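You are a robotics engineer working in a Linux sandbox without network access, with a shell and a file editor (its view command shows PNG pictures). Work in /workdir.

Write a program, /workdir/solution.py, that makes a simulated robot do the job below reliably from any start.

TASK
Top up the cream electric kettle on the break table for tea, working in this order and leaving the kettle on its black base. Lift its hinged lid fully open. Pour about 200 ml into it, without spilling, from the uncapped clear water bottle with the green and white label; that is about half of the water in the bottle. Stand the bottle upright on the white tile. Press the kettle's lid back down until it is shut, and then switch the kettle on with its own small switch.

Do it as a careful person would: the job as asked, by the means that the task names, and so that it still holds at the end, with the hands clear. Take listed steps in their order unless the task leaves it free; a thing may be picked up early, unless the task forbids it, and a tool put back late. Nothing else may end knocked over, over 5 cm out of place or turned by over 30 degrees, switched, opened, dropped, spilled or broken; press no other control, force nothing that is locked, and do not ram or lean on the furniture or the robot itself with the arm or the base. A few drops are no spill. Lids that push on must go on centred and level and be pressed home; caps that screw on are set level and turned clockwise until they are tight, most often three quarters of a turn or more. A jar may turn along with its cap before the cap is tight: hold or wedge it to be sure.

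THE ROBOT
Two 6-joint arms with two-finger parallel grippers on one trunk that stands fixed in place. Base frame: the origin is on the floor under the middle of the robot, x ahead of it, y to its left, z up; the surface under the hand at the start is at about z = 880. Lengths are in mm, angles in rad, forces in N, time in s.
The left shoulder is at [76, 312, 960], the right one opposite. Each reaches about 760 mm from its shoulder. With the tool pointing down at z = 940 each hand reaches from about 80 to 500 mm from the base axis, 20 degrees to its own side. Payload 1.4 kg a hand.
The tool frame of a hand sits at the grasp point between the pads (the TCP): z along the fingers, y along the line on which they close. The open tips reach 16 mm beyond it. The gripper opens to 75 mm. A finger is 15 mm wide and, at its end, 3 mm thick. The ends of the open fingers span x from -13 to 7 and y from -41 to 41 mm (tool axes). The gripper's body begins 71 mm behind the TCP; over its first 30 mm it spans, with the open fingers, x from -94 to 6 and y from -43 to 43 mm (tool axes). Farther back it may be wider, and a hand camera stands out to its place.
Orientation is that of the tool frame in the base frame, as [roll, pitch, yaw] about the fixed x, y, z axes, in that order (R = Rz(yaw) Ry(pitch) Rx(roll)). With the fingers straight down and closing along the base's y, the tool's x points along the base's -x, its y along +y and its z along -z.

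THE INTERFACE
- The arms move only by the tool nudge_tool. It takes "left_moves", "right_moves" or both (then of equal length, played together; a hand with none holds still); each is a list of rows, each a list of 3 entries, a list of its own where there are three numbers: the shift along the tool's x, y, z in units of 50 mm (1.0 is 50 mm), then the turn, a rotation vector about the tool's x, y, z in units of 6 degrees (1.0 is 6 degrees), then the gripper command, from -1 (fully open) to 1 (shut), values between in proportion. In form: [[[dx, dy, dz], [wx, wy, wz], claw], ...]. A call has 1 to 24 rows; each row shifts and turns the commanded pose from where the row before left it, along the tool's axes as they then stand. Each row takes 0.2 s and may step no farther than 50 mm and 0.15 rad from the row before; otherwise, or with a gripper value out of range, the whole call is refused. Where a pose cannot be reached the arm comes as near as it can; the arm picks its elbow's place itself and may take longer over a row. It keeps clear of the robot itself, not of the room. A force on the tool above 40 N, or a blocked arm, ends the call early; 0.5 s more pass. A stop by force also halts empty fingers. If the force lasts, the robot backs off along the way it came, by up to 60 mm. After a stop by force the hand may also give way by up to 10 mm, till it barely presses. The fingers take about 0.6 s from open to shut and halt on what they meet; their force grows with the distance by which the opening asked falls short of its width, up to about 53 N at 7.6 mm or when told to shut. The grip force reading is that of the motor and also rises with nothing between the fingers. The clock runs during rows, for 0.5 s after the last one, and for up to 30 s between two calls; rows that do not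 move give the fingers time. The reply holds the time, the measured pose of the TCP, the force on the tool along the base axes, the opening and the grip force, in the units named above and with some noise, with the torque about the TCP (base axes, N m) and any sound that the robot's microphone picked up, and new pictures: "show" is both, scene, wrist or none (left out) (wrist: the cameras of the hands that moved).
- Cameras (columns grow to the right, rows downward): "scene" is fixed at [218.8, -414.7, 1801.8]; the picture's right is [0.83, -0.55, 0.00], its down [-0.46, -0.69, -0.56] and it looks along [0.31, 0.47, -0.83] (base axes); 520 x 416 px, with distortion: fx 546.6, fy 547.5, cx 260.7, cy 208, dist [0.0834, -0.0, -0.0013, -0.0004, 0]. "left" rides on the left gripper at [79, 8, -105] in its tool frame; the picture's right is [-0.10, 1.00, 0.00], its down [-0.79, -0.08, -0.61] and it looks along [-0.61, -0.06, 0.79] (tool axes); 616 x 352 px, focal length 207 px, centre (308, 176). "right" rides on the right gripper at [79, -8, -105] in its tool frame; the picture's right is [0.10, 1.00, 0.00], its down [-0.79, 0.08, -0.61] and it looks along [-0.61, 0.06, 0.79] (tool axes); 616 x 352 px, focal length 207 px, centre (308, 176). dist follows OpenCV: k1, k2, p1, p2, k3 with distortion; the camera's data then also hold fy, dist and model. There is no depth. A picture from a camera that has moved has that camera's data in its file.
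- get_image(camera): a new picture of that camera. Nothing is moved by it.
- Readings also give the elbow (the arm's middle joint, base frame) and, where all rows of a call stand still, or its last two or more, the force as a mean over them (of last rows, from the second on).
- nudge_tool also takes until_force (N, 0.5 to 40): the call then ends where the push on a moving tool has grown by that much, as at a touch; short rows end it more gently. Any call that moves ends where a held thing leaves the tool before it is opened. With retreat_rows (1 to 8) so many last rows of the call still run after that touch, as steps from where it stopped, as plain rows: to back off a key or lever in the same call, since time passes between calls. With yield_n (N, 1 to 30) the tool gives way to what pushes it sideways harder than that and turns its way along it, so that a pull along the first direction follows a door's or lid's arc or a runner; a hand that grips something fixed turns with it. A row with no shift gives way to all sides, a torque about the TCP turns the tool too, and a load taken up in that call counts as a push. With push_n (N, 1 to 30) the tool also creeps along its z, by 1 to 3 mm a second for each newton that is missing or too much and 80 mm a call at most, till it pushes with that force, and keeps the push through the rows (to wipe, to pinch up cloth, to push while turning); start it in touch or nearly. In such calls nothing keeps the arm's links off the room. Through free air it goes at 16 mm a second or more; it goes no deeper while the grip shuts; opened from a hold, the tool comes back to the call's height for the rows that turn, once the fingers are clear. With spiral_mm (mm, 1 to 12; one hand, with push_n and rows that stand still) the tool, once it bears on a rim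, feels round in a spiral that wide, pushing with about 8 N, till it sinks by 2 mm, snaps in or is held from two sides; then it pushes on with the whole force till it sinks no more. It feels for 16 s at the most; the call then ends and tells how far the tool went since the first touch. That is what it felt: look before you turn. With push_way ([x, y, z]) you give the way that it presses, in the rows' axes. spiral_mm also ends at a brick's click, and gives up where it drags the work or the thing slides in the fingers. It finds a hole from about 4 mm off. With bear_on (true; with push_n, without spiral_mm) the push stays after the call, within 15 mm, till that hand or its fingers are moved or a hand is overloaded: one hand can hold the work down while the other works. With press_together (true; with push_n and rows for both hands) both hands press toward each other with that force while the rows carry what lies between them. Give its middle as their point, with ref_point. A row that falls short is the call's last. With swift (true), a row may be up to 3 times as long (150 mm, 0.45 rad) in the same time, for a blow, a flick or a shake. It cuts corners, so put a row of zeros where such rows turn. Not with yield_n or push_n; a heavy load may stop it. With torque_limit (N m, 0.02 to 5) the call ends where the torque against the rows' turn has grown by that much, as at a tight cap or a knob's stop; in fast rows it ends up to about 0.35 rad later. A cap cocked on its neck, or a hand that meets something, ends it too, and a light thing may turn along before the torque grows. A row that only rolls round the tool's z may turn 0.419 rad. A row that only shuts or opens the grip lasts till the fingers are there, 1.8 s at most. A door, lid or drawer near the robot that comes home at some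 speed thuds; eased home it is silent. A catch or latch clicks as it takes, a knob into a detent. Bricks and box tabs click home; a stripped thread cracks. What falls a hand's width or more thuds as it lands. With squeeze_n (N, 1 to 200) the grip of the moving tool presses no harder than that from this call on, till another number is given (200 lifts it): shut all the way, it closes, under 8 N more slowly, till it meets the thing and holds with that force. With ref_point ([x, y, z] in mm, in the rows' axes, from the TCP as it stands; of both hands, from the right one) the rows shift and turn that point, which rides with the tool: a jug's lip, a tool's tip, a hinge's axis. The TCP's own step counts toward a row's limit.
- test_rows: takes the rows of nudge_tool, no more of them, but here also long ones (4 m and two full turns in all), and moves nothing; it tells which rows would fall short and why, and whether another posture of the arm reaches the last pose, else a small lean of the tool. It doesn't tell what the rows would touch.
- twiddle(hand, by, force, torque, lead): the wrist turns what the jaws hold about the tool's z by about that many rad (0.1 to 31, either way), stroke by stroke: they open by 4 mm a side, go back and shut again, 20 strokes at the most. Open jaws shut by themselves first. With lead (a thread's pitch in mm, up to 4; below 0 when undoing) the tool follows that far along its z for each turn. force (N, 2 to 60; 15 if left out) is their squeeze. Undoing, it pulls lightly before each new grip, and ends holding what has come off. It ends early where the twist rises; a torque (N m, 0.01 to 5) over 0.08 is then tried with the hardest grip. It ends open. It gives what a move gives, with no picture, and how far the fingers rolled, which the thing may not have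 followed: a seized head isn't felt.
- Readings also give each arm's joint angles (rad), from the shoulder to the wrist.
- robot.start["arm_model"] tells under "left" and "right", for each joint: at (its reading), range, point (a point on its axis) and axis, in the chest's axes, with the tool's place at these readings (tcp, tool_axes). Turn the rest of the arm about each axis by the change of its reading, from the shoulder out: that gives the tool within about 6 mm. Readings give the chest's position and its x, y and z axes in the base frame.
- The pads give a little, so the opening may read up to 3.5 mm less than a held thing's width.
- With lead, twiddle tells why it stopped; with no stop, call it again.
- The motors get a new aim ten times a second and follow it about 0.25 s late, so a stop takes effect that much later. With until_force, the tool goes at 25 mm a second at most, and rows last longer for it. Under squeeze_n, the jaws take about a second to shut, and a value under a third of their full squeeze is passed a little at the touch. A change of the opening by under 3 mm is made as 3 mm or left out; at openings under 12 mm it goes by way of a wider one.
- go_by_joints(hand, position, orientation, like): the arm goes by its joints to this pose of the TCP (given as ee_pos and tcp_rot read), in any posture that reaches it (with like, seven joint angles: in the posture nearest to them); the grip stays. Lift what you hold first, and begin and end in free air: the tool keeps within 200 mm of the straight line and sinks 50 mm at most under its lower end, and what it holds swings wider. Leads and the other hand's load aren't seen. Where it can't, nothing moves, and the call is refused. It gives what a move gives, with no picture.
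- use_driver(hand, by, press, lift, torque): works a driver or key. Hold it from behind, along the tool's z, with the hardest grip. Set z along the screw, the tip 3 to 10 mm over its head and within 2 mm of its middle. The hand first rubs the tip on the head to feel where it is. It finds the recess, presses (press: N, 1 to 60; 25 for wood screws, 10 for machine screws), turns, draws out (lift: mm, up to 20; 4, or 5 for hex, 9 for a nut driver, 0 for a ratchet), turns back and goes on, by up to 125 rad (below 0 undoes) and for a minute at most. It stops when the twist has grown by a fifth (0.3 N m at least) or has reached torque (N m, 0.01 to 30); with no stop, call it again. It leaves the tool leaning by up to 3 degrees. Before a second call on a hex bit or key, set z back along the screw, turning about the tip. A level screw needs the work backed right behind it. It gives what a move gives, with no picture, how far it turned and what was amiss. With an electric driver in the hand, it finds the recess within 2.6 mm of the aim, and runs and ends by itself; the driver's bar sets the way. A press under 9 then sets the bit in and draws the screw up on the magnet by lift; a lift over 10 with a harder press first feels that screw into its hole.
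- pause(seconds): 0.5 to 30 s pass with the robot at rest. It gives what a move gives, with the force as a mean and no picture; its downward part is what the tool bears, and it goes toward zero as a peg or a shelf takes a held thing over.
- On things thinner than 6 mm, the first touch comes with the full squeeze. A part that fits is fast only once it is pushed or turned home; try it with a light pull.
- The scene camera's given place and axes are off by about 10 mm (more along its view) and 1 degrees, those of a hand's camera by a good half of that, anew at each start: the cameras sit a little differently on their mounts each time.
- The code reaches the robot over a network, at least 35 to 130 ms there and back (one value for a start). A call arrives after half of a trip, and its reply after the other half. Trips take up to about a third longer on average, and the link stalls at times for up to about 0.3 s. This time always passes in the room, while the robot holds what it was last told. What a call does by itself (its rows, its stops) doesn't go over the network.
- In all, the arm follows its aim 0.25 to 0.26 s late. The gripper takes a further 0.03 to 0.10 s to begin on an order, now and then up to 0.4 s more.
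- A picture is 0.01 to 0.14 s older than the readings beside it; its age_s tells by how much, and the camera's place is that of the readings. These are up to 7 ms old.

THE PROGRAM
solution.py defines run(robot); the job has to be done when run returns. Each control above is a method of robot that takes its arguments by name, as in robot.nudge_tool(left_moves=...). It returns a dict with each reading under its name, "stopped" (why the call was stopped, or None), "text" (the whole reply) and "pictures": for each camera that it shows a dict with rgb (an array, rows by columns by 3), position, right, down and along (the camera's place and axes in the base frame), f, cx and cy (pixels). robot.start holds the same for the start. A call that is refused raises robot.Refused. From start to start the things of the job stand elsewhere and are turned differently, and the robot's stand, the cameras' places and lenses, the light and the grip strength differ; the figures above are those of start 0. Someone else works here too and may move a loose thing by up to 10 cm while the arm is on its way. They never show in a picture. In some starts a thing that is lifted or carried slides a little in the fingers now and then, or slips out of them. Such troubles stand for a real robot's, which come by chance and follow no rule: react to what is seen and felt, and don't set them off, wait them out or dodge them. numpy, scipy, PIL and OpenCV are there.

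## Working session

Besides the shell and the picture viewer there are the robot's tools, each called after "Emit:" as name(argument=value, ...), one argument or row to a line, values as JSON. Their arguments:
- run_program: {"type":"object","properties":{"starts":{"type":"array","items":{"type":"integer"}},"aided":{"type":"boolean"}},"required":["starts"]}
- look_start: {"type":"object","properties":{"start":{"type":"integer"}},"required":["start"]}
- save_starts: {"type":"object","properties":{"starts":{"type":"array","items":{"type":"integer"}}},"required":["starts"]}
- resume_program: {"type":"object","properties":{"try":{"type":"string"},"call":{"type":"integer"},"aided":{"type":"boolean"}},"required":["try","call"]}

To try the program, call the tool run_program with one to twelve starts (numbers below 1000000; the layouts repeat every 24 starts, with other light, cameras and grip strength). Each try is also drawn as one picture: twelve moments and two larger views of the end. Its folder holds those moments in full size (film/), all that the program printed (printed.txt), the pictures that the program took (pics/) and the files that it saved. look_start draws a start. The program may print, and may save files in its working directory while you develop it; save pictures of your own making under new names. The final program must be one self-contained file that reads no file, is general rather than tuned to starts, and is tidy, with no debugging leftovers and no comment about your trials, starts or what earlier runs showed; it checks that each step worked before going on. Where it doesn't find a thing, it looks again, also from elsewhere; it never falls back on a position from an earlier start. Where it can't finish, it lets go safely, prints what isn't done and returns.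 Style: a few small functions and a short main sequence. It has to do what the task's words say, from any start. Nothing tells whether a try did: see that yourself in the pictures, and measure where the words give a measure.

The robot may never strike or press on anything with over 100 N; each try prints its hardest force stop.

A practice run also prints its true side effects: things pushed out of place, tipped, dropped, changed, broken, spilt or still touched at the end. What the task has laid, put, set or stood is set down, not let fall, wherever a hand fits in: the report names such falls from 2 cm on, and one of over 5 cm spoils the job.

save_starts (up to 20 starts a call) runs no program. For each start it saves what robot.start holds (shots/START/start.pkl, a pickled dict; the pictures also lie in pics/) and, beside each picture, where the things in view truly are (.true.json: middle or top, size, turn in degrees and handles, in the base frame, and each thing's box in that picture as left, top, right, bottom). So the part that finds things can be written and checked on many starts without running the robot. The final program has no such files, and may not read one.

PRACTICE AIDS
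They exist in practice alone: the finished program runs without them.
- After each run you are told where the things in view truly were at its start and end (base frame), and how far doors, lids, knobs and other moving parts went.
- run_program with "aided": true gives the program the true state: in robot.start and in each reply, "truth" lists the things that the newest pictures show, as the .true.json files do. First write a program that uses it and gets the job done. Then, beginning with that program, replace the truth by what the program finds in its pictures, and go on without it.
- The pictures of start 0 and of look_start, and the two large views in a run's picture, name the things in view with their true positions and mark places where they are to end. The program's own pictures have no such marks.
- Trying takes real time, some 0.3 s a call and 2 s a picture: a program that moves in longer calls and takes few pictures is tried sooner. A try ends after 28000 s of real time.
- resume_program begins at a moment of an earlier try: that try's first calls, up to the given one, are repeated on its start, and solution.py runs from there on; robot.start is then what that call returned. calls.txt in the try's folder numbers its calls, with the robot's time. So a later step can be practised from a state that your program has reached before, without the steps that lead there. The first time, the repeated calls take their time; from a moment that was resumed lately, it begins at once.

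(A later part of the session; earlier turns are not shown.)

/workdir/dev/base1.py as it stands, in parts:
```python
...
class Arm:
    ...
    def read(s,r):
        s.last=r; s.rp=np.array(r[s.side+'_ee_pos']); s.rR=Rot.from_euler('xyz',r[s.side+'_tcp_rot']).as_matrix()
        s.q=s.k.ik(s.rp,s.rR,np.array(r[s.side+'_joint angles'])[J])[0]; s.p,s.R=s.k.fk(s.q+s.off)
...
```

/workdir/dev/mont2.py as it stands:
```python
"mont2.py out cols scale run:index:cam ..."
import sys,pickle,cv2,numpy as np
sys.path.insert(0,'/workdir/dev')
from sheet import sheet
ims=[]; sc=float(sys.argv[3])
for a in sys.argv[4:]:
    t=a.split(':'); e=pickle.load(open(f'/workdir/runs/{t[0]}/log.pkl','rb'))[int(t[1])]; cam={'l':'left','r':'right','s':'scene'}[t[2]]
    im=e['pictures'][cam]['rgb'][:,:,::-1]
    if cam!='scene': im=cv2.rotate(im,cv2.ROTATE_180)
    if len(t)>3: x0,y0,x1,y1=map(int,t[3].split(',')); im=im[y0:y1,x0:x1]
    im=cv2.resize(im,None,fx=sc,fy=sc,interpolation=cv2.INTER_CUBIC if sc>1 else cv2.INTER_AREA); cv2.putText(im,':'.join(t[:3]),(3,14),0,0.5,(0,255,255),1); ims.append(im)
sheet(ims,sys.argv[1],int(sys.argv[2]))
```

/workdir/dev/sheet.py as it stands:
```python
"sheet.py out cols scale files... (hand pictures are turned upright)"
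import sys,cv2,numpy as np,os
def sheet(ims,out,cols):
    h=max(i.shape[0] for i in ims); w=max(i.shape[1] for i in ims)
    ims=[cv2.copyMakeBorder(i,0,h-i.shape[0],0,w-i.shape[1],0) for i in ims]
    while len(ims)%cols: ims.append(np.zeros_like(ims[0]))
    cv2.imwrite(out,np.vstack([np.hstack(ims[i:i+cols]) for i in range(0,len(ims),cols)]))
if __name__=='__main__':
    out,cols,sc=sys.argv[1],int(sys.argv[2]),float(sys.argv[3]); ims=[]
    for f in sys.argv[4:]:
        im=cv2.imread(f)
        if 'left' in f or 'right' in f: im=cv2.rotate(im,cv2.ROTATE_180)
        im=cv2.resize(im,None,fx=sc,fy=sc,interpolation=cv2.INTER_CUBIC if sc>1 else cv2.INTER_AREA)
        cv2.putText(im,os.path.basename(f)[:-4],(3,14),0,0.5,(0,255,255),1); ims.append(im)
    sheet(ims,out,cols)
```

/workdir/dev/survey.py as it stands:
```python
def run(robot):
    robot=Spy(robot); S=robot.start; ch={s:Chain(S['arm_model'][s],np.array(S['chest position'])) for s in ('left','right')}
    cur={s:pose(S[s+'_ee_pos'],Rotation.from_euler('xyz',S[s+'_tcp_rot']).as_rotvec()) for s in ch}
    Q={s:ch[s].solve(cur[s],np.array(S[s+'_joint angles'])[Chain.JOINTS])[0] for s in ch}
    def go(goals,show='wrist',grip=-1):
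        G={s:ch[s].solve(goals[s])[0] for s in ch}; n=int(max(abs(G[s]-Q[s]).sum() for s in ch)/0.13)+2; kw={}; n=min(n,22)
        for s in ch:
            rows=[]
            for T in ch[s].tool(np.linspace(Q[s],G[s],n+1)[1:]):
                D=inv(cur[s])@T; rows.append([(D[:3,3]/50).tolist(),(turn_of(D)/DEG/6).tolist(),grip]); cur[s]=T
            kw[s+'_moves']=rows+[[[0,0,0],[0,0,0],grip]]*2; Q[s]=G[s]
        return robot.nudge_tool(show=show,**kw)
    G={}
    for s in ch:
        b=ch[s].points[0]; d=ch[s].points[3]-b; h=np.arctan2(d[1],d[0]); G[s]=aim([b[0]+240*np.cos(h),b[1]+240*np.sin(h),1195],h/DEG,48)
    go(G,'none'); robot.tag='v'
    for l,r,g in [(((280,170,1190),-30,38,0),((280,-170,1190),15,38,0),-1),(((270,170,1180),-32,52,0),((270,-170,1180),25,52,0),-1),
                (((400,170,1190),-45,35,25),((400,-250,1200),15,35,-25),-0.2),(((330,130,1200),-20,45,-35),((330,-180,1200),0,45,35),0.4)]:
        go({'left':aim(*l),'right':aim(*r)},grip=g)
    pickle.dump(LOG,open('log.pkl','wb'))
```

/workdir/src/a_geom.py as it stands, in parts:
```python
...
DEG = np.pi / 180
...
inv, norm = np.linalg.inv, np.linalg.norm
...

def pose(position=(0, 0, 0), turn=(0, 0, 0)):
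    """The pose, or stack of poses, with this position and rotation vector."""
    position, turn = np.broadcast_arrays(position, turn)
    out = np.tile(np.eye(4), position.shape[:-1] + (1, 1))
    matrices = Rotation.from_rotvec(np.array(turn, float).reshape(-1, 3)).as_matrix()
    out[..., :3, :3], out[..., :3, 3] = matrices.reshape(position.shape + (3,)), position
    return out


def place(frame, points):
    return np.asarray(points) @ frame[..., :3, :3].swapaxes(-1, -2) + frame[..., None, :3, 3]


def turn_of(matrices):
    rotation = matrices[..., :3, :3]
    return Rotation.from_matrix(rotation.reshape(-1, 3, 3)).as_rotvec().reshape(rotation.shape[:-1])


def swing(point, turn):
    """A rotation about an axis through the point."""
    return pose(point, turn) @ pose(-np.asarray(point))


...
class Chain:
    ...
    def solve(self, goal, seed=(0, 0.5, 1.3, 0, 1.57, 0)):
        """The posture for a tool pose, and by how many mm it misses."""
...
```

Emit:
run_program(
  starts=[0,2,3,5,7,9,12,14],
)

```text
start 0: the program ran to its end; ended at 21 s after 5 calls; force stops 0; side effects: none; picture: runs/010_start0/film.png
truly, at the start (base frame, mm): kettle lid middle [721.0, -105.0, 1095.0], turned to -0.0 degrees (shut 0.0, open 82.0); water bottle middle [568.0, -82.0, 986.0], turned -78.0 degrees; kettle middle [720.0, -133.0, 994.0], turned -90.0 degrees; white wall tile middle [433.0, -68.0, 884.0], turned -130.0 degrees; kettle switch middle [623.0, -158.0, 918.0], turned to 0.0 degrees (shut 0.0, open 14.0); teaspoon middle [450.0, 520.0, 887.0], turned -170.0 degrees; enamel mug middle [440.0, 370.0, 920.0], turned -120.0 degrees; microwave door middle [328.0, -494.0, 1021.0], turned to 0.0 degrees (shut 0.0, open 100.0); enamel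 mug middle [440.0, 230.0, 920.0], turned -180.0 degrees; kettle base middle [720.0, -102.0, 891.0], turned -90.0 degrees; dish towel middle [613.0, 447.0, 881.0], its own corners [[543.0, 551.0, 881.0], [537.0, 354.0, 881.0], [675.0, 346.0, 881.0], [682.0, 543.0, 881.0]], 100% lying open; ham sandwich middle [600.0, 580.0, 898.0]; microwave cord middle [785.0, -330.0, 909.0]; paper cup middle [620.0, 150.0, 936.0], turned -180.0 degrees
truly, at the end (base frame, mm): kettle lid middle [721.0, -105.0, 1095.0], turned to -0.0 degrees (shut 0.0, open 82.0); water bottle middle [568.0, -82.0, 986.0], turned -78.0 degrees; kettle middle [720.0, -133.0, 994.0], turned -90.0 degrees; white wall tile middle [433.0, -68.0, 884.0], turned -130.0 degrees; kettle switch middle [623.0, -158.0, 918.0], turned to 0.0 degrees (shut 0.0, open 14.0); enamel mug middle [440.0, 230.0, 920.0], turned -180.0 degrees; microwave door middle [328.0, -494.0, 1021.0], turned to 0.0 degrees (shut 0.0, open 100.0); enamel mug middle [440.0, 370.0, 920.0], turned -120.0 degrees; paper cup middle [620.0, 150.0, 936.0], turned -180.0 degrees
truly, parts that move: kettle lid turns from 0 (shut) to 82 (open) degrees: -0 at the start, -0 to -0 on the way, -0 at the end; kettle switch turns from 0 (shut) to 14 (open) degrees: 0 at the start, 0 to 0 on the way, 0 at the end; microwave door turns from 0 (shut) to 100 (open) degrees: 0 at the start, 0 to 0 on the way, 0 at the end

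start 2: the program ran to its end; ended at 21 s after 5 calls; force stops 0; side effects: none; picture: runs/010_start2/film.png
truly, at the start (base frame, mm): kettle lid middle [771.0, -205.0, 1095.0], turned to -0.0 degrees (shut 0.0, open 82.0); water bottle middle [623.0, -99.0, 986.0], turned -51.0 degrees; kettle middle [770.0, -233.0, 994.0], turned -90.0 degrees; white wall tile middle [456.0, -112.0, 884.0], turned -39.0 degrees; kettle switch middle [673.0, -258.0, 918.0], turned to 0.0 degrees (shut 0.0, open 14.0); enamel mug middle [490.0, 270.0, 920.0], turned -120.0 degrees; teaspoon middle [500.0, 420.0, 887.0], turned -170.0 degrees; enamel mug middle [490.0, 130.0, 920.0], turned -180.0 degrees; microwave door middle [378.0, -594.0, 1021.0], turned to 0.0 degrees (shut 0.0, open 100.0); dish towel middle [663.0, 347.0, 881.0], its own corners [[593.0, 451.0, 881.0], [587.0, 254.0, 881.0], [725.0, 246.0, 881.0], [732.0, 443.0, 881.0]], 100% lying open; ham sandwich middle [650.0, 480.0, 898.0]; paper cup middle [670.0, 50.0, 936.0], turned -180.0 degrees
truly, at the end (base frame, mm): kettle lid middle [771.0, -205.0, 1095.0], turned to -0.0 degrees (shut 0.0, open 82.0); water bottle middle [623.0, -99.0, 986.0], turned -51.0 degrees; kettle middle [770.0, -233.0, 994.0], turned -90.0 degrees; white wall tile middle [456.0, -112.0, 884.0], turned -39.0 degrees; kettle switch middle [673.0, -258.0, 918.0], turned to 0.0 degrees (shut 0.0, open 14.0); enamel mug middle [490.0, 130.0, 920.0], turned -180.0 degrees; enamel mug middle [490.0, 270.0, 920.0], turned -120.0 degrees
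truly, parts that move: kettle lid turns from 0 (shut) to 82 (open) degrees: -0 at the start, -0 to -0 on the way, -0 at the end; kettle switch turns from 0 (shut) to 14 (open) degrees: 0 at the start, 0 to 0 on the way, 0 at the end; microwave door turns from 0 (shut) to 100 (open) degrees: 0 at the start, 0 to 0 on the way, 0 at the end

start 3: the program ran to its end; ended at 22 s after 5 calls; force stops 0; side effects: none; picture: runs/010_start3/film.png
truly, at the start (base frame, mm): kettle lid middle [771.0, -205.0, 1095.0], turned to -0.0 degrees (shut 0.0, open 82.0); water bottle middle [646.0, -54.0, 986.0], turned -36.0 degrees; kettle middle [770.0, -233.0, 994.0], turned -90.0 degrees; white wall tile middle [489.0, -120.0, 884.0], turned 138.0 degrees; kettle switch middle [673.0, -258.0, 918.0], turned to 0.0 degrees (shut 0.0, open 14.0); enamel mug middle [490.0, 270.0, 920.0], turned -120.0 degrees; teaspoon middle [500.0, 420.0, 887.0], turned -170.0 degrees; enamel mug middle [490.0, 130.0, 920.0], turned -180.0 degrees; microwave door middle [378.0, -594.0, 1021.0], turned to 0.0 degrees (shut 0.0, open 100.0); dish towel middle [663.0, 347.0, 881.0], its own corners [[593.0, 451.0, 881.0], [587.0, 254.0, 881.0], [725.0, 246.0, 881.0], [732.0, 443.0, 881.0]], 100% lying open; ham sandwich middle [650.0, 480.0, 898.0]; paper cup middle [670.0, 50.0, 936.0], turned -180.0 degrees
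truly, at the end (base frame, mm): kettle lid middle [771.0, -205.0, 1095.0], turned to -0.0 degrees (shut 0.0, open 82.0); water bottle middle [646.0, -54.0, 986.0], turned -36.0 degrees; kettle middle [770.0, -233.0, 994.0], turned -90.0 degrees; white wall tile middle [489.0, -120.0, 884.0], turned 138.0 degrees; kettle switch middle [673.0, -258.0, 918.0], turned to 0.0 degrees (shut 0.0, open 14.0); enamel mug middle [490.0, 130.0, 920.0], turned -180.0 degrees; enamel mug middle [490.0, 270.0, 920.0], turned -120.0 degrees; paper cup middle [670.0, 50.0, 936.0], turned -180.0 degrees; teaspoon middle [500.0, 420.0, 887.0], turned -170.0 degrees; microwave door middle [378.0, -594.0, 1021.0], turned to 0.0 degrees (shut 0.0, open 100.0)
truly, parts that move: kettle lid turns from 0 (shut) to 82 (open) degrees: -0 at the start, -0 to -0 on the way, -0 at the end; kettle switch turns from 0 (shut) to 14 (open) degrees: 0 at the start, 0 to 0 on the way, 0 at the end; microwave door turns from 0 (shut) to 100 (open) degrees: 0 at the start, 0 to 0 on the way, 0 at the end

start 5: the program ran to its end; ended at 21 s after 5 calls; force stops 0; side effects: none; picture: runs/010_start5/film.png
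truly, at the start (base frame, mm): kettle lid middle [721.0, -155.0, 1095.0], turned to -0.0 degrees (shut 0.0, open 82.0); water bottle middle [429.0, 54.0, 986.0], turned -151.0 degrees; kettle middle [720.0, -183.0, 994.0], turned -90.0 degrees; white wall tile middle [383.0, -143.0, 884.0], turned 95.0 degrees; kettle switch middle [623.0, -208.0, 918.0], turned to 0.0 degrees (shut 0.0, open 14.0); teaspoon middle [450.0, 470.0, 887.0], turned -170.0 degrees; enamel mug middle [440.0, 320.0, 920.0], turned -120.0 degrees; microwave door middle [328.0, -544.0, 1021.0], turned to 0.0 degrees (shut 0.0, open 100.0); kettle base middle [720.0, -152.0, 891.0], turned -90.0 degrees; microwave cord middle [785.0, -380.0, 909.0]; enamel mug middle [440.0, 180.0, 920.0], turned -180.0 degrees; microwave plug middle [878.0, -330.0, 1050.0], turned -90.0 degrees; ham sandwich middle [600.0, 530.0, 898.0]; dish towel middle [613.0, 397.0, 881.0], its own corners [[543.0, 501.0, 881.0], [537.0, 304.0, 881.0], [675.0, 296.0, 881.0], [682.0, 493.0, 881.0]], 100% lying open; kettle cord middle [849.0, -94.0, 919.0]; paper cup middle [620.0, 100.0, 936.0], turned -180.0 degrees
truly, at the end (base frame, mm): kettle lid middle [721.0, -155.0, 1095.0], turned to -0.0 degrees (shut 0.0, open 82.0); water bottle middle [429.0, 54.0, 986.0], turned -151.0 degrees; kettle middle [720.0, -183.0, 994.0], turned -90.0 degrees; white wall tile middle [383.0, -143.0, 884.0], turned 95.0 degrees; kettle switch middle [623.0, -208.0, 918.0], turned to 0.0 degrees (shut 0.0, open 14.0); enamel mug middle [440.0, 180.0, 920.0], turned -180.0 degrees; enamel mug middle [440.0, 320.0, 920.0], turned -120.0 degrees; paper cup middle [620.0, 100.0, 936.0], turned -180.0 degrees; microwave door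 middle [328.0, -544.0, 1021.0], turned to 0.0 degrees (shut 0.0, open 100.0)
truly, parts that move: kettle lid turns from 0 (shut) to 82 (open) degrees: -0 at the start, -0 to -0 on the way, -0 at the end; kettle switch turns from 0 (shut) to 14 (open) degrees: 0 at the start, 0 to 0 on the way, 0 at the end; microwave door turns from 0 (shut) to 100 (open) degrees: 0 at the start, 0 to 0 on the way, 0 at the end; radio tuning knob turns from 0 (shut) to 270 (open) degrees: 0 at the start, 0 to 0 on the way, 0 at the end

start 7: the program ran to its end; ended at 21 s after 5 calls; force stops 0; side effects: none; picture: runs/010_start7/film.png
truly, at the start (base frame, mm): kettle lid middle [721.0, 45.0, 1095.0], turned to -0.0 degrees (shut 0.0, open 82.0); water bottle middle [554.0, 143.0, 986.0], turned 84.0 degrees; kettle middle [720.0, 17.0, 994.0], turned -90.0 degrees; white wall tile middle [412.0, 42.0, 884.0], turned 166.0 degrees; kettle switch middle [623.0, -8.0, 918.0], turned to 0.0 degrees (shut 0.0, open 14.0); microwave power dial middle [300.0, -574.0, 1074.0], turned to 180.0 degrees (shut 0.0, open 180.0); microwave door middle [328.0, -344.0, 1021.0], turned to 0.0 degrees (shut 0.0, open 100.0); microwave timer dial middle [300.0, -574.0, 977.0], turned to 0.0 degrees (shut 0.0, open 300.0); enamel mug middle [440.0, 520.0, 920.0], turned -120.0 degrees; enamel mug middle [440.0, 380.0, 920.0], turned -180.0 degrees; teaspoon middle [450.0, 670.0, 887.0], turned -170.0 degrees; microwave turntable middle [494.0, -353.0, 928.0], turned to 0.0 degrees (shut 0.0, open 90.0); dish towel middle [613.0, 597.0, 881.0], its own corners [[543.0, 701.0, 881.0], [537.0, 504.0, 881.0], [675.0, 496.0, 881.0], [682.0, 693.0, 881.0]], 100%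 lying open; paper cup middle [620.0, 300.0, 936.0], turned -180.0 degrees
truly, at the end (base frame, mm): kettle lid middle [721.0, 45.0, 1095.0], turned to -0.0 degrees (shut 0.0, open 82.0); water bottle middle [554.0, 143.0, 986.0], turned 84.0 degrees; kettle middle [720.0, 17.0, 994.0], turned -90.0 degrees; white wall tile middle [412.0, 42.0, 884.0], turned 166.0 degrees; kettle switch middle [623.0, -8.0, 918.0], turned to 0.0 degrees (shut 0.0, open 14.0); microwave door middle [328.0, -344.0, 1021.0], turned to 0.0 degrees (shut 0.0, open 100.0); microwave turntable middle [494.0, -353.0, 928.0], turned to 0.0 degrees (shut 0.0, open 90.0); enamel mug middle [440.0, 380.0, 920.0], turned -180.0 degrees; microwave power dial middle [300.0, -574.0, 1074.0], turned to 180.0 degrees (shut 0.0, open 180.0); paper cup middle [620.0, 300.0, 936.0], turned -180.0 degrees; microwave timer dial middle [300.0, -574.0, 977.0], turned to 0.0 degrees (shut 0.0, open 300.0)
truly, parts that move: kettle lid turns from 0 (shut) to 82 (open) degrees: -0 at the start, -0 to -0 on the way, -0 at the end; kettle switch turns from 0 (shut) to 14 (open) degrees: 0 at the start, 0 to 0 on the way, 0 at the end; microwave power dial turns from 0 (shut) to 180 (open) degrees: 180 at the start, 180 to 180 on the way, 180 at the end; microwave door turns from 0 (shut) to 100 (open) degrees: 0 at the start, 0 to 0 on the way, 0 at the end; microwave timer dial turns from 0 (shut) to 300 (open) degrees: 0 at the start, 0 to 0 on the way, 0 at the end; microwave turntable turns from 0 (shut) to 90 (open) degrees: 0 at the start, 0 to 0 on the way, 0 at the end

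start 9: the program ran to its end; ended at 21 s after 5 calls; force stops 0; side effects: none; picture: runs/010_start9/film.png
truly, at the start (base frame, mm): kettle lid middle [721.0, -255.0, 1095.0], turned to -0.0 degrees (shut 0.0, open 82.0); water bottle middle [461.0, -18.0, 986.0], turned -83.0 degrees; kettle middle [720.0, -283.0, 994.0], turned -90.0 degrees; white wall tile middle [399.0, -158.0, 884.0], turned 39.0 degrees; kettle switch middle [623.0, -308.0, 918.0], turned to 0.0 degrees (shut 0.0, open 14.0); teaspoon middle [450.0, 370.0, 887.0], turned -170.0 degrees; kettle base middle [720.0, -252.0, 891.0], turned -90.0 degrees; enamel mug middle [440.0, 220.0, 920.0], turned -120.0 degrees; paper cup middle [620.0, 0.0, 936.0], turned -180.0 degrees; microwave cord middle [785.0, -480.0, 909.0]; microwave door middle [328.0, -644.0, 1021.0], turned to 0.0 degrees (shut 0.0, open 100.0); ham sandwich middle [600.0, 430.0, 898.0]; kettle cord middle [849.0, -194.0, 919.0]; microwave plug middle [878.0, -430.0, 1050.0], turned -90.0 degrees; kettle plug middle [878.0, -160.0, 1050.0], turned -90.0 degrees; enamel mug middle [440.0, 80.0, 920.0], turned -180.0 degrees
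truly, at the end (base frame, mm): kettle lid middle [721.0, -255.0, 1095.0], turned to -0.0 degrees (shut 0.0, open 82.0); water bottle middle [461.0, -18.0, 986.0], turned -83.0 degrees; kettle middle [720.0, -283.0, 994.0], turned -90.0 degrees; white wall tile middle [399.0, -158.0, 884.0], turned 39.0 degrees; kettle switch middle [623.0, -308.0, 918.0], turned to 0.0 degrees (shut 0.0, open 14.0); enamel mug middle [440.0, 80.0, 920.0], turned -180.0 degrees; enamel mug middle [440.0, 220.0, 920.0], turned -120.0 degrees; teaspoon middle [450.0, 370.0, 887.0], turned -170.0 degrees; paper cup middle [620.0, 0.0, 936.0], turned -180.0 degrees
truly, parts that move: kettle lid turns from 0 (shut) to 82 (open) degrees: -0 at the start, -0 to -0 on the way, -0 at the end; kettle switch turns from 0 (shut) to 14 (open) degrees: 0 at the start, 0 to 0 on the way, 0 at the end; microwave door turns from 0 (shut) to 100 (open) degrees: 0 at the start, 0 to 0 on the way, 0 at the end; radio tuning knob turns from 0 (shut) to 270 (open) degrees: 0 at the start, 0 to 0 on the way, 0 at the end; radio volume knob turns from 0 (shut) to 270 (open) degrees: 0 at the start, 0 to 0 on the way, 0 at the end

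start 12: the program ran to its end; ended at 20 s after 5 calls; force stops 0; side effects: none; picture: runs/010_start12/film.png
truly, at the start (base frame, mm): kettle lid middle [721.0, -155.0, 1095.0], turned to -0.0 degrees (shut 0.0, open 82.0); water bottle middle [582.0, 1.0, 986.0], turned -70.0 degrees; kettle middle [720.0, -183.0, 994.0], turned -90.0 degrees; white wall tile middle [512.0, -184.0, 884.0], turned -173.0 degrees; kettle switch middle [623.0, -208.0, 918.0], turned to 0.0 degrees (shut 0.0, open 14.0); enamel mug middle [440.0, 320.0, 920.0], turned -120.0 degrees; enamel mug middle [440.0, 180.0, 920.0], turned -180.0 degrees; teaspoon middle [450.0, 470.0, 887.0], turned -170.0 degrees; kettle base middle [720.0, -152.0, 891.0], turned -90.0 degrees; microwave door middle [328.0, -544.0, 1021.0], turned to 0.0 degrees (shut 0.0, open 100.0); microwave cord middle [785.0, -380.0, 909.0]; dish towel middle [613.0, 397.0, 881.0], its own corners [[543.0, 501.0, 881.0], [537.0, 304.0, 881.0], [675.0, 296.0, 881.0], [682.0, 493.0, 881.0]], 100% lying open; paper cup middle [620.0, 100.0, 936.0], turned -180.0 degrees; microwave plug middle [878.0, -330.0, 1050.0], turned -90.0 degrees; ham sandwich middle [600.0, 530.0, 898.0]; kettle cord middle [849.0, -94.0, 919.0]
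truly, at the end (base frame, mm): kettle lid middle [721.0, -155.0, 1095.0], turned to -0.0 degrees (shut 0.0, open 82.0); water bottle middle [582.0, 1.0, 986.0], turned -70.0 degrees; kettle middle [720.0, -183.0, 994.0], turned -90.0 degrees; white wall tile middle [512.0, -184.0, 884.0], turned -173.0 degrees; kettle switch middle [623.0, -208.0, 918.0], turned to 0.0 degrees (shut 0.0, open 14.0); enamel mug middle [440.0, 180.0, 920.0], turned -180.0 degrees; enamel mug middle [440.0, 320.0, 920.0], turned -120.0 degrees; microwave door middle [328.0, -544.0, 1021.0], turned to 0.0 degrees (shut 0.0, open 100.0); paper cup middle [620.0, 100.0, 936.0], turned -180.0 degrees
truly, parts that move: kettle lid turns from 0 (shut) to 82 (open) degrees: -0 at the start, -0 to -0 on the way, -0 at the end; kettle switch turns from 0 (shut) to 14 (open) degrees: 0 at the start, 0 to 0 on the way, 0 at the end; microwave door turns from 0 (shut) to 100 (open) degrees: 0 at the start, 0 to 0 on the way, 0 at the end; radio tuning knob turns from 0 (shut) to 270 (open) degrees: 0 at the start, 0 to 0 on the way, 0 at the end

start 14: the program ran to its end; ended at 21 s after 5 calls; force stops 0; side effects: none; picture: runs/010_start14/film.png
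truly, at the start (base frame, mm): kettle lid middle [721.0, -105.0, 1095.0], turned to -0.0 degrees (shut 0.0, open 82.0); water bottle middle [533.0, -66.0, 986.0], turned 72.0 degrees; kettle middle [720.0, -133.0, 994.0], turned -90.0 degrees; white wall tile middle [506.0, 46.0, 884.0], turned -3.0 degrees; kettle switch middle [623.0, -158.0, 918.0], turned to 0.0 degrees (shut 0.0, open 14.0); teaspoon middle [450.0, 520.0, 887.0], turned -170.0 degrees; enamel mug middle [440.0, 370.0, 920.0], turned -120.0 degrees; microwave door middle [328.0, -494.0, 1021.0], turned to 0.0 degrees (shut 0.0, open 100.0); enamel mug middle [440.0, 230.0, 920.0], turned -180.0 degrees; kettle base middle [720.0, -102.0, 891.0], turned -90.0 degrees; dish towel middle [613.0, 447.0, 881.0], its own corners [[543.0, 551.0, 881.0], [537.0, 354.0, 881.0], [675.0, 346.0, 881.0], [682.0, 543.0, 881.0]], 100% lying open; ham sandwich middle [600.0, 580.0, 898.0]; microwave cord middle [785.0, -330.0, 909.0]
truly, at the end (base frame, mm): kettle lid middle [721.0, -105.0, 1095.0], turned to -0.0 degrees (shut 0.0, open 82.0); water bottle middle [533.0, -66.0, 986.0], turned 72.0 degrees; kettle middle [720.0, -133.0, 994.0], turned -90.0 degrees; white wall tile middle [506.0, 46.0, 884.0], turned -3.0 degrees; kettle switch middle [623.0, -158.0, 918.0], turned to 0.0 degrees (shut 0.0, open 14.0); enamel mug middle [440.0, 230.0, 920.0], turned -180.0 degrees; microwave door middle [328.0, -494.0, 1021.0], turned to 0.0 degrees (shut 0.0, open 100.0); paper cup middle [620.0, 150.0, 936.0], turned -180.0 degrees; enamel mug middle [440.0, 370.0, 920.0], turned -120.0 degrees
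truly, parts that move: kettle lid turns from 0 (shut) to 82 (open) degrees: -0 at the start, -0 to -0 on the way, -0 at the end; kettle switch turns from 0 (shut) to 14 (open) degrees: 0 at the start, 0 to 0 on the way, 0 at the end; microwave door turns from 0 (shut) to 100 (open) degrees: 0 at the start, 0 to 0 on the way, 0 at the end
```

```bash
cd /workdir; cat runs/010*/dbg.txt 2>/dev/null; python dev/mont2.py v/a.png 2 1.0 010_start0:2:l 010_start0:3:r 010_start3:4:l 010_start3:4:r 010_start5:3:l 010_start5:2:r 010_start7:2:l 010_start7:3:r 010_start14:5:l 010_start14:3:r
```

```text
(no output)
```

View /workdir/v/a.png

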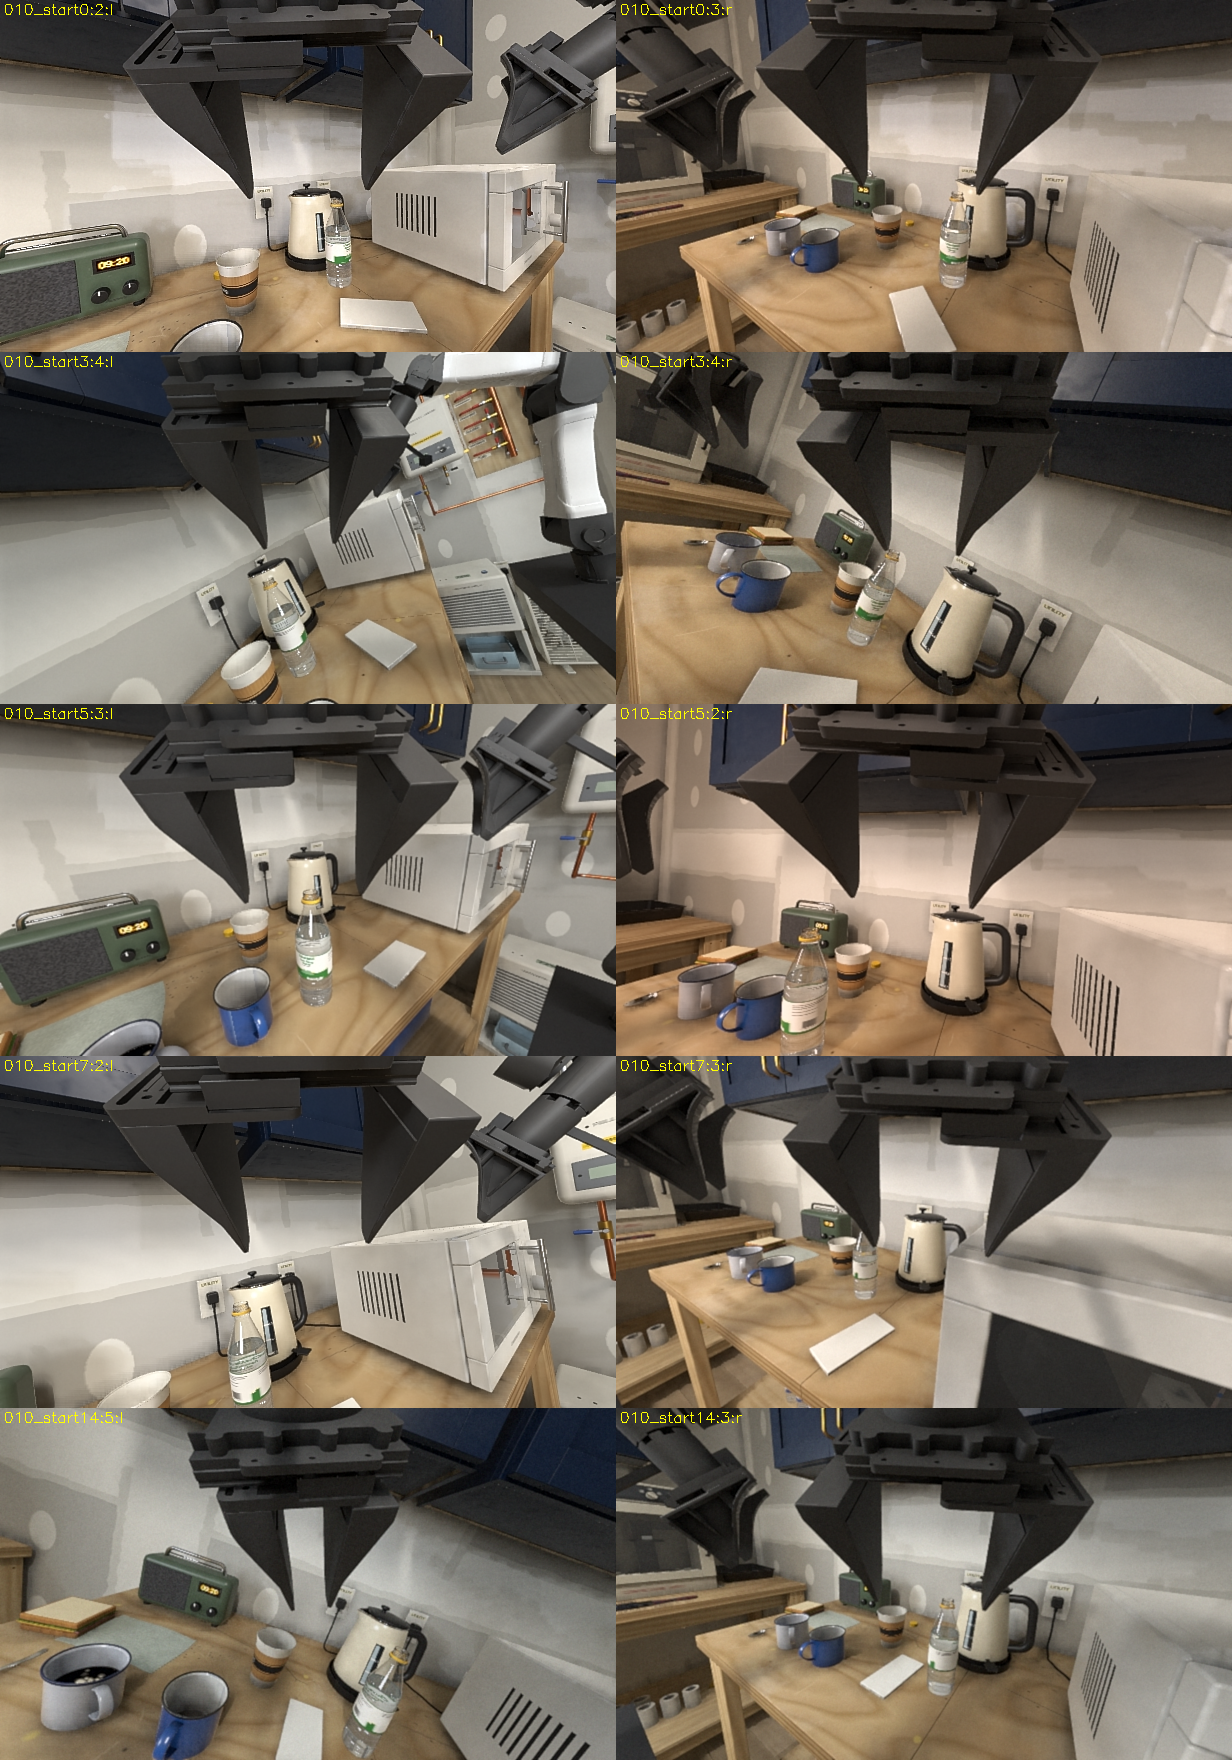

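```bash
cd /workdir; python - <<'EOF'
import pickle,cv2,numpy as np
L=pickle.load(open('runs/010_start0/log.pkl','rb'))
ims=[]
for i,b in ((2,(110,0,490,220)),(5,(110,0,490,220))):
    im=cv2.rotate(L[i]['pictures']['left']['rgb'][:,:,::-1],cv2.ROTATE_180)[b[1]:b[3],b[0]:b[2]]
    im=(255*(im/255.)**0.5).astype(np.uint8); ims.append(cv2.resize(im,None,fx=2.6,fy=2.6,interpolation=cv2.INTER_CUBIC))
cv2.imwrite('v/a.png',np.vstack(ims)); print(L[2]['left_opening'],L[5]['left_opening'])
EOF
```

```text
74.9 23.0
```

View /workdir/v/a.png

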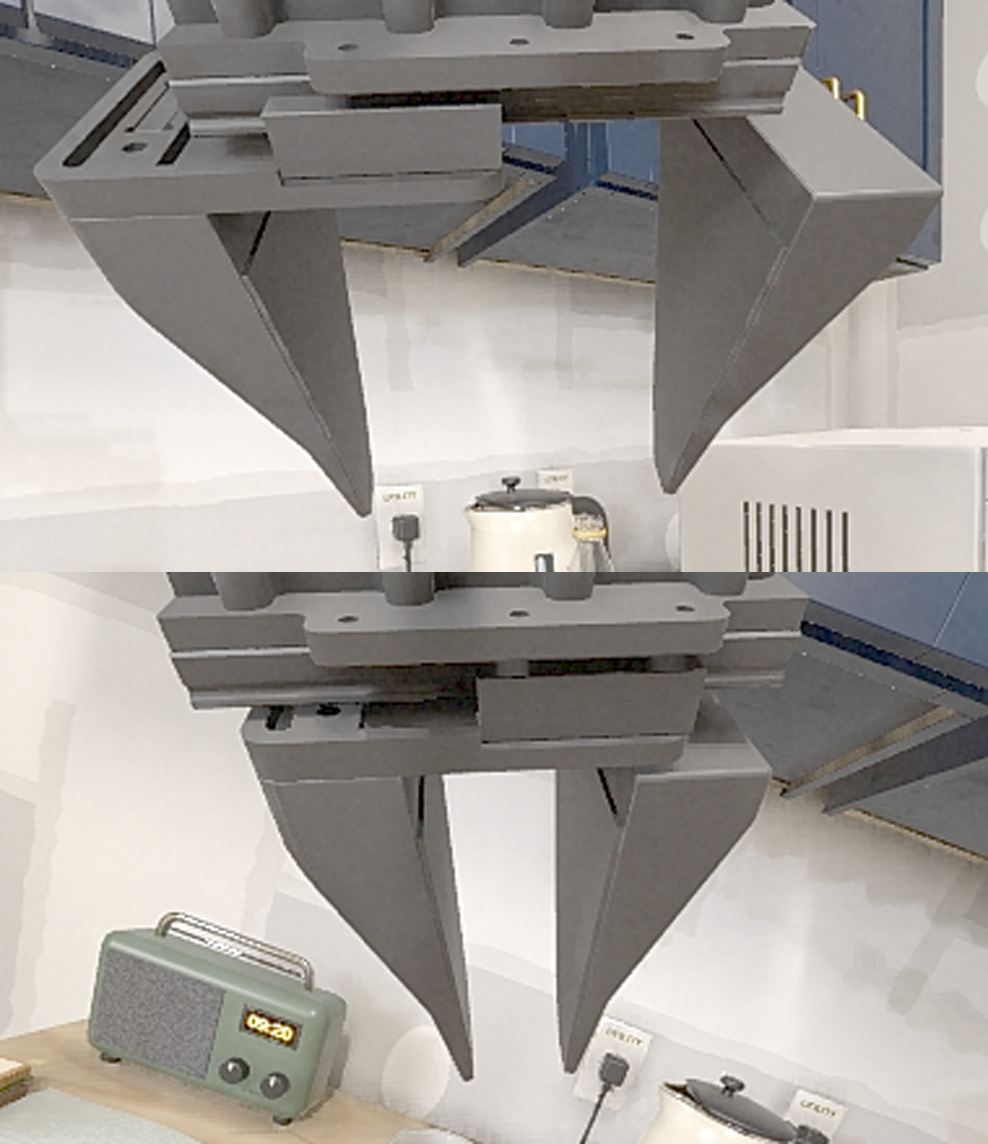

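```bash
cd /workdir; cat > src/b_shapes.py <<'EOF'


# ---------------------------------------------------------------- what things look like

# Colours are given as brightness and yellowness.
BLACK, CREAM, WHITE, CLEAR, YELLOW = (35, 0), (190, 45), (215, 10), (150, 30), (150, 170)
WALL, WOOD = (175, 10), (145, 85)

HINGE, KNOB, LID_OPEN = np.array([0, -62, 215.]), np.array([0, 13, 236.]), 82
SWITCH_PIVOT, SWITCH_TIP = np.array([-63, -36, 38.]), np.array([-101, -58, 42.])
SWITCH_AXIS, SWITCH_ON = np.array([0.5, -0.866, 0]), 14
BOTTLE_TOP, TILE_TOP = 213, 8


def loft(loops, colours, backdrop, frame=np.eye(4)):
    """Four-sided faces between loops of points, with a colour for each band of faces."""
    loops = place(frame, loops)
    bands, count = len(loops) - 1, loops.shape[1]
    ahead = np.roll(loops, -1, 1)
    corners = np.stack([loops[:-1], ahead[:-1], ahead[1:], loops[1:]], 2).reshape(-1, 4, 3)
    index = np.arange(bands * count).reshape(bands, count)
    below, beside = np.vstack([index[:1], index[:-1]]), np.roll(index, 1, 1)
    tint = np.broadcast_to(colours, (bands, 2)).repeat(count, 0) - backdrop
    return corners, np.stack([below, beside], -1).reshape(-1, 2), tint


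def lathe(profile, colours, backdrop, frame=np.eye(4), count=40):
    angles = np.arange(count) * 2 * np.pi / count
    loops = [np.c_[r * np.cos(angles), r * np.sin(angles), np.full(count, z)] for r, z in profile]
    return loft(loops, colours, backdrop, frame)


def block(sections, colour, backdrop, frame=np.eye(4)):
    """A closed solid through rectangles (x from, x to, y from, y to, z)."""
    loops = np.array([[(a, c, z), (b, c, z), (b, d, z), (a, d, z)] for a, b, c, d, z in sections], float)
    ends = loops[[0, -1]].mean(1, keepdims=True).repeat(4, 1)
    return loft(np.vstack([ends[:1], loops, ends[1:]]), colour, backdrop, frame)


def tube(path, width, thickness, colour, backdrop):
    """A bar along a path of (y, z) points."""
    path, angles = np.c_[np.zeros(len(path)), path], np.arange(16)[:, None] * np.pi / 8
    across = np.cross(np.gradient(path, axis=0), X)
    across /= norm(across, axis=1, keepdims=True)
    return loft(path[:, None] + width * np.cos(angles) * X + thickness * np.sin(angles) * across[:, None],
                colour, backdrop)


class Shape:
    """The faces of a thing, in its own frame."""

    def __init__(self, *parts):
        first = np.cumsum([0] + [len(part[0]) for part in parts])
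        self.corners = np.vstack([part[0] for part in parts])
        self.neighbours = np.vstack([part[1] + offset for part, offset in zip(parts, first)])
        self.tint = np.vstack([part[2] for part in parts])
        self.middles = self.corners.mean(1)
        self.normals = np.cross(self.corners[:, 2] - self.corners[:, 0], self.corners[:, 3] - self.corners[:, 1])

    def facing(self, eye):
        return (self.normals * (eye - self.middles)).sum(1) > 0

    def outline(self, eye, spacing):
        """Points on the edges seen from the eye, each edge's direction and the change of colour across it."""
        shown = self.tint * self.facing(eye)[:, None]
        contrast = shown[:, None] - shown[self.neighbours]
        face, side = np.nonzero(contrast.any(-1))
        start = self.corners[face, 3 * side]
        span = self.corners[face, 1 - side] - start
        length = norm(span, axis=1)
        run = np.cumsum(length)
        marks = np.arange(spacing / 2, run[-1], spacing)
        edge = np.searchsorted(run, marks)
        way = span[edge] / length[edge, None]
        return start[edge] + span[edge] - way * (run[edge] - marks)[:, None], way, contrast[face, side][edge]


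def lid_shape(angle):
    turned = swing(HINGE, angle * DEG * X)
    return [lathe([(0, 213), (60, 213), (60, 217), (40, 221), (0, 223)], BLACK, WALL, turned),
            lathe([(5, 222), (5, 231), (11.5, 233), (11.5, 238), (7, 240), (0, 240)], BLACK, WALL,
                  turned @ pose(KNOB * Y), 16)]


def switch_shape(angle):
    along = pose(SWITCH_PIVOT, -150 * DEG * Z) @ pose(turn=angle * DEG * Y)
    return [block([(15, 49, -11, 11, -2), (15, 49, -11, 11, 3)], BLACK, WOOD, along)]


def kettle_shape(lid=0, switch=0):
    body = [(78, 25), (75.4, 50), (72.7, 75), (70.1, 100), (67.5, 125), (64.8, 150), (62.2, 175), (58.5, 211)]
    handle = [(-61, 191), (-80, 191), (-95, 190), (-108, 184), (-117, 173), (-121, 158), (-122, 130), (-122, 105),
              (-121, 80), (-115, 65), (-102, 56), (-88, 52), (-75, 49)]
    return Shape(lathe([(89.5, 0), (89.5, 17), (85, 22), (78, 22)] + body + [(0, 211)],
                       [BLACK] * 4 + [CREAM] * 7 + [BLACK], WALL),
                 tube(handle, 11, 11, BLACK, WALL),
                 loft([[(-r, 9, z), (-r, -9, z)] for r, z in ((76, 45), (70, 100), (64, 158))], (70, 0), CREAM),
                 *lid_shape(lid), *switch_shape(switch))


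def bottle_shape():
    profile = [(0, 0), (28, 0), (32, 6), (32, 35), (32, 63), (32, 86), (32, 109), (32, 132), (27, 152), (13, 188),
               (13, 195), (16, 195), (16, 201), (13, 201), (13, BOTTLE_TOP)]
    return Shape(lathe(profile, [CLEAR] * 4 + [WHITE] * 2 + [CLEAR] * 4 + [YELLOW] * 3 + [CLEAR], WOOD, count=24))


def tile_shape():
    return Shape(block([(-75, 75, -37.5, 37.5, z) for z in (0, TILE_TOP)], WHITE, WOOD))


FINGER = [(-55, 6, 24, -45), (-13, 4, 5, -5), (-3, 2, 2, 15)]


def finger_shape(opening):
    return Shape(*[block([(a, b, *sorted(side * (opening / 2 + np.array([0, thick]))), z)
                          for a, b, thick, z in FINGER], BLACK, WALL) for side in (-1, 1)])
EOF
cat > /tmp/fing.py <<'EOF'
import pickle,glob,sys
exec(open('/workdir/src/a_geom.py').read()+open('/workdir/src/b_shapes.py').read())
from scipy.ndimage import map_coordinates
from scipy.optimize import least_squares
np.set_printoptions(precision=2,suppress=True,linewidth=170)
def frame(p): 
    T=np.eye(4); T[:3,:3]=np.array([p['right'],p['down'],p['along']]).T; T[:3,3]=p['position']; return T
cams=[]
for f in sorted(glob.glob('/workdir/runs/010*/log.pkl')):
    L=pickle.load(open(f,'rb'))
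    for s in ('left','right'):
        V=[e for e in L if e['tag']=='v']; Ms=[inv(pose(e[s+'_ee_pos'],Rotation.from_euler('xyz',e[s+'_tcp_rot']).as_rotvec()))@frame(e['pictures'][s]) for e in V]
        cams.append(dict(s=s,M=Ms[0],x=np.zeros(6),V=[(e['pictures'][s],e[s+'_opening']) for e in V]))
print([ (c['M'][:3,3].round(1),turn_of(c['M']).round(3),c['V'][0][0]['f']) for c in cams[:4]])
def proj(c,p,P,x=None):
    x=c['x'] if x is None else x
    Q=place(inv(c['M']@pose(x[:3],x[3:]*DEG)),P); return Q[...,:2]/Q[...,2:]*p['f']+[p['cx']-.5,p['cy']-.5]
def edges(c,p,o,reach):
    P,W,C=finger_shape(o).outline(c['M'][:3,3],2); k=(P[:,2]>-40); P,W,C=P[k],W[k],C[k]
    u=proj(c,p,P); t=proj(c,p,P+W)-u; t/=norm(t,axis=1,keepdims=True); n=np.c_[t[:,1],-t[:,0]]*np.sign(C[:,:1])
    g=cv2.GaussianBlur(p['rgb'].mean(2),(0,0),0.6); s=np.arange(-reach-1,reach+1.01,0.25); U=u[:,None]+s[:,None]*n[:,None]
    v=map_coordinates(g,[U[...,1],U[...,0]],order=3,mode='nearest'); d=v[:,4:]-v[:,:-4]; b=d.argmax(1); ok=d.max(1)>25
    return P[ok],n[ok],(u+s[2:-2][b][:,None]*n)[ok]
sig=np.array([4,4,4,.5,.5,.5])
def dist(c,p,o,E):
    S=finger_shape(o); eye=(c['M']@pose(c['x'][:3]))[:3,3]; f=S.facing(eye); a,b=np.nonzero(f[:,None]!=f[S.neighbours])
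    A=proj(c,p,S.corners[a,3*b]); B=proj(c,p,S.corners[a,1-b]); D=B-A; t=(((E[:,None]-A)*D).sum(-1)/((D*D).sum(-1)+1e-9)).clip(0,1); R=E[:,None]-A-t[...,None]*D
    d=norm(R,axis=-1); k=d.argmin(1); i=np.arange(len(E)); return d[i,k]*np.sign((R[i,k][:,0]*D[k,1]-R[i,k][:,1]*D[k,0]))*np.where(f[a[k]],1,-1)
def setF(y):
    global FINGER
    FINGER=[tuple(r) for r in y.reshape(-1,4)]
y0=np.array(FINGER,float).ravel(); y=y0.copy(); ys=np.array([20,3,10,.01, 10,3,5,10, 5,3,2,1.])
for reach in (22,14,8,4,3,2):
    for c in cams: c['E']=[edges(c,p,o,reach)[2] for p,o in c['V']]
    for it in range(3):
        H=np.zeros((12+6*len(cams),)*2); g=np.zeros(len(H)); allr=[]
        for i,c in enumerate(cams):
            res=lambda: np.concatenate([dist(c,p,o,E) for (p,o),E in zip(c['V'],c['E'])])
            setF(y); r=res(); Jm=[]; allr.append(r)
            for k in range(12): z=y.copy(); z[k]+=.02; setF(z); Jm.append((res()-r)/.02)
            setF(y)
            for k in range(6): c['x'][k]+=.01; Jm.append((res()-r)/.01); c['x'][k]-=.01
            Jm=np.array(Jm).T.clip(-20,20); w=1/(1+(r/max(.5,reach/5))**2)/1.0; ix=np.r_[:12,12+6*i:18+6*i]; H[np.ix_(ix,ix)]+=Jm.T*w@Jm; g[ix]+=Jm.T*w@r
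        S=np.r_[ys,np.tile(sig,len(cams))]; xx=np.r_[y-y0,np.concatenate([c['x'] for c in cams])]; d=-np.linalg.solve(H+np.diag(S**-2),g+xx/S**2); y+=d[:12]; setF(y)
        for i,c in enumerate(cams): c['x']+=d[12+6*i:18+6*i]
    print(reach,np.median(abs(np.concatenate(allr))),y)
A=np.array([c['x'] for c in cams]); print(A.mean(0),A.std(0)); print(A[:4])
ims=[]
for c,k in ((cams[0],0),(cams[3],2)):
    p,o=c['V'][k]; im=cv2.resize(p['rgb'][:,:,::-1],None,fx=2.5,fy=2.5,interpolation=cv2.INTER_CUBIC)
    for u in proj(c,p,finger_shape(o).outline(c['M'][:3,3],2)[0]): cv2.circle(im,tuple(((u+.5)*2.5).astype(int)),1,(0,0,255),-1)
    ims.append(cv2.rotate(im,cv2.ROTATE_180)[130:560,330:1230])
cv2.imwrite('/workdir/v/a.png',np.vstack(ims))
EOF
time python /tmp/fing.py
```

```text
[(array([  78. ,    6.2, -104.5]), array([-0.5 , -0.55,  1.6 ]), 207.2), (array([  78.3,   -8.5, -104.1]), array([-0.54, -0.48,  1.42]), 207.2), (array([  78.5,    9.2, -105.4]), array([-0.5 , -0.55,  1.6 ]), 207.2), (array([  79.4,   -6.4, -105.3]), array([-0.53, -0.48,  1.42]), 207.2)]
22 0.43859257036471966 [-46.55   4.66  21.03 -45.   -26.79   4.6    7.22 -11.03  -7.87   4.18   2.68  16.16]
14 0.1954856312631365 [-46.46   4.91  20.57 -45.   -27.23   4.5    7.43 -12.85  -7.82   4.44   2.62  14.3 ]
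8 0.20261171011240184 [-46.14   4.91  20.49 -45.   -27.03   4.55   7.35 -12.83  -7.64   4.3    2.73  13.99]
4 0.19677185819463072 [-45.83   5.04  20.76 -45.   -26.83   4.68   7.4  -12.43  -7.13   4.74   2.65  14.1 ]
3 0.20672361799639732 [-45.63   5.02  20.82 -45.   -26.97   4.67   7.5  -12.51  -7.14   4.83   2.57  14.2 ]
2 0.21985404030671293 [-45.76   4.69  20.8  -45.   -27.32   4.27   7.51 -12.48  -7.45   4.43   2.57  14.19]
[-1.41 -0.63  0.6   0.01  0.07  0.  ] [3.5  3.34 6.35 0.29 0.32 0.3 ]
[[ 1.28 -2.3   2.1  -0.    0.36 -0.44]
 [-1.71 -4.28  1.9   0.08 -0.12  0.21]
 [-3.71 -5.75 11.35  0.05  0.11 -0.04]
 [-5.05  2.08 -8.5  -0.37 -0.16  0.03]]
real	0m14.427s
user	0m13.952s
sys	0m0.545s
```

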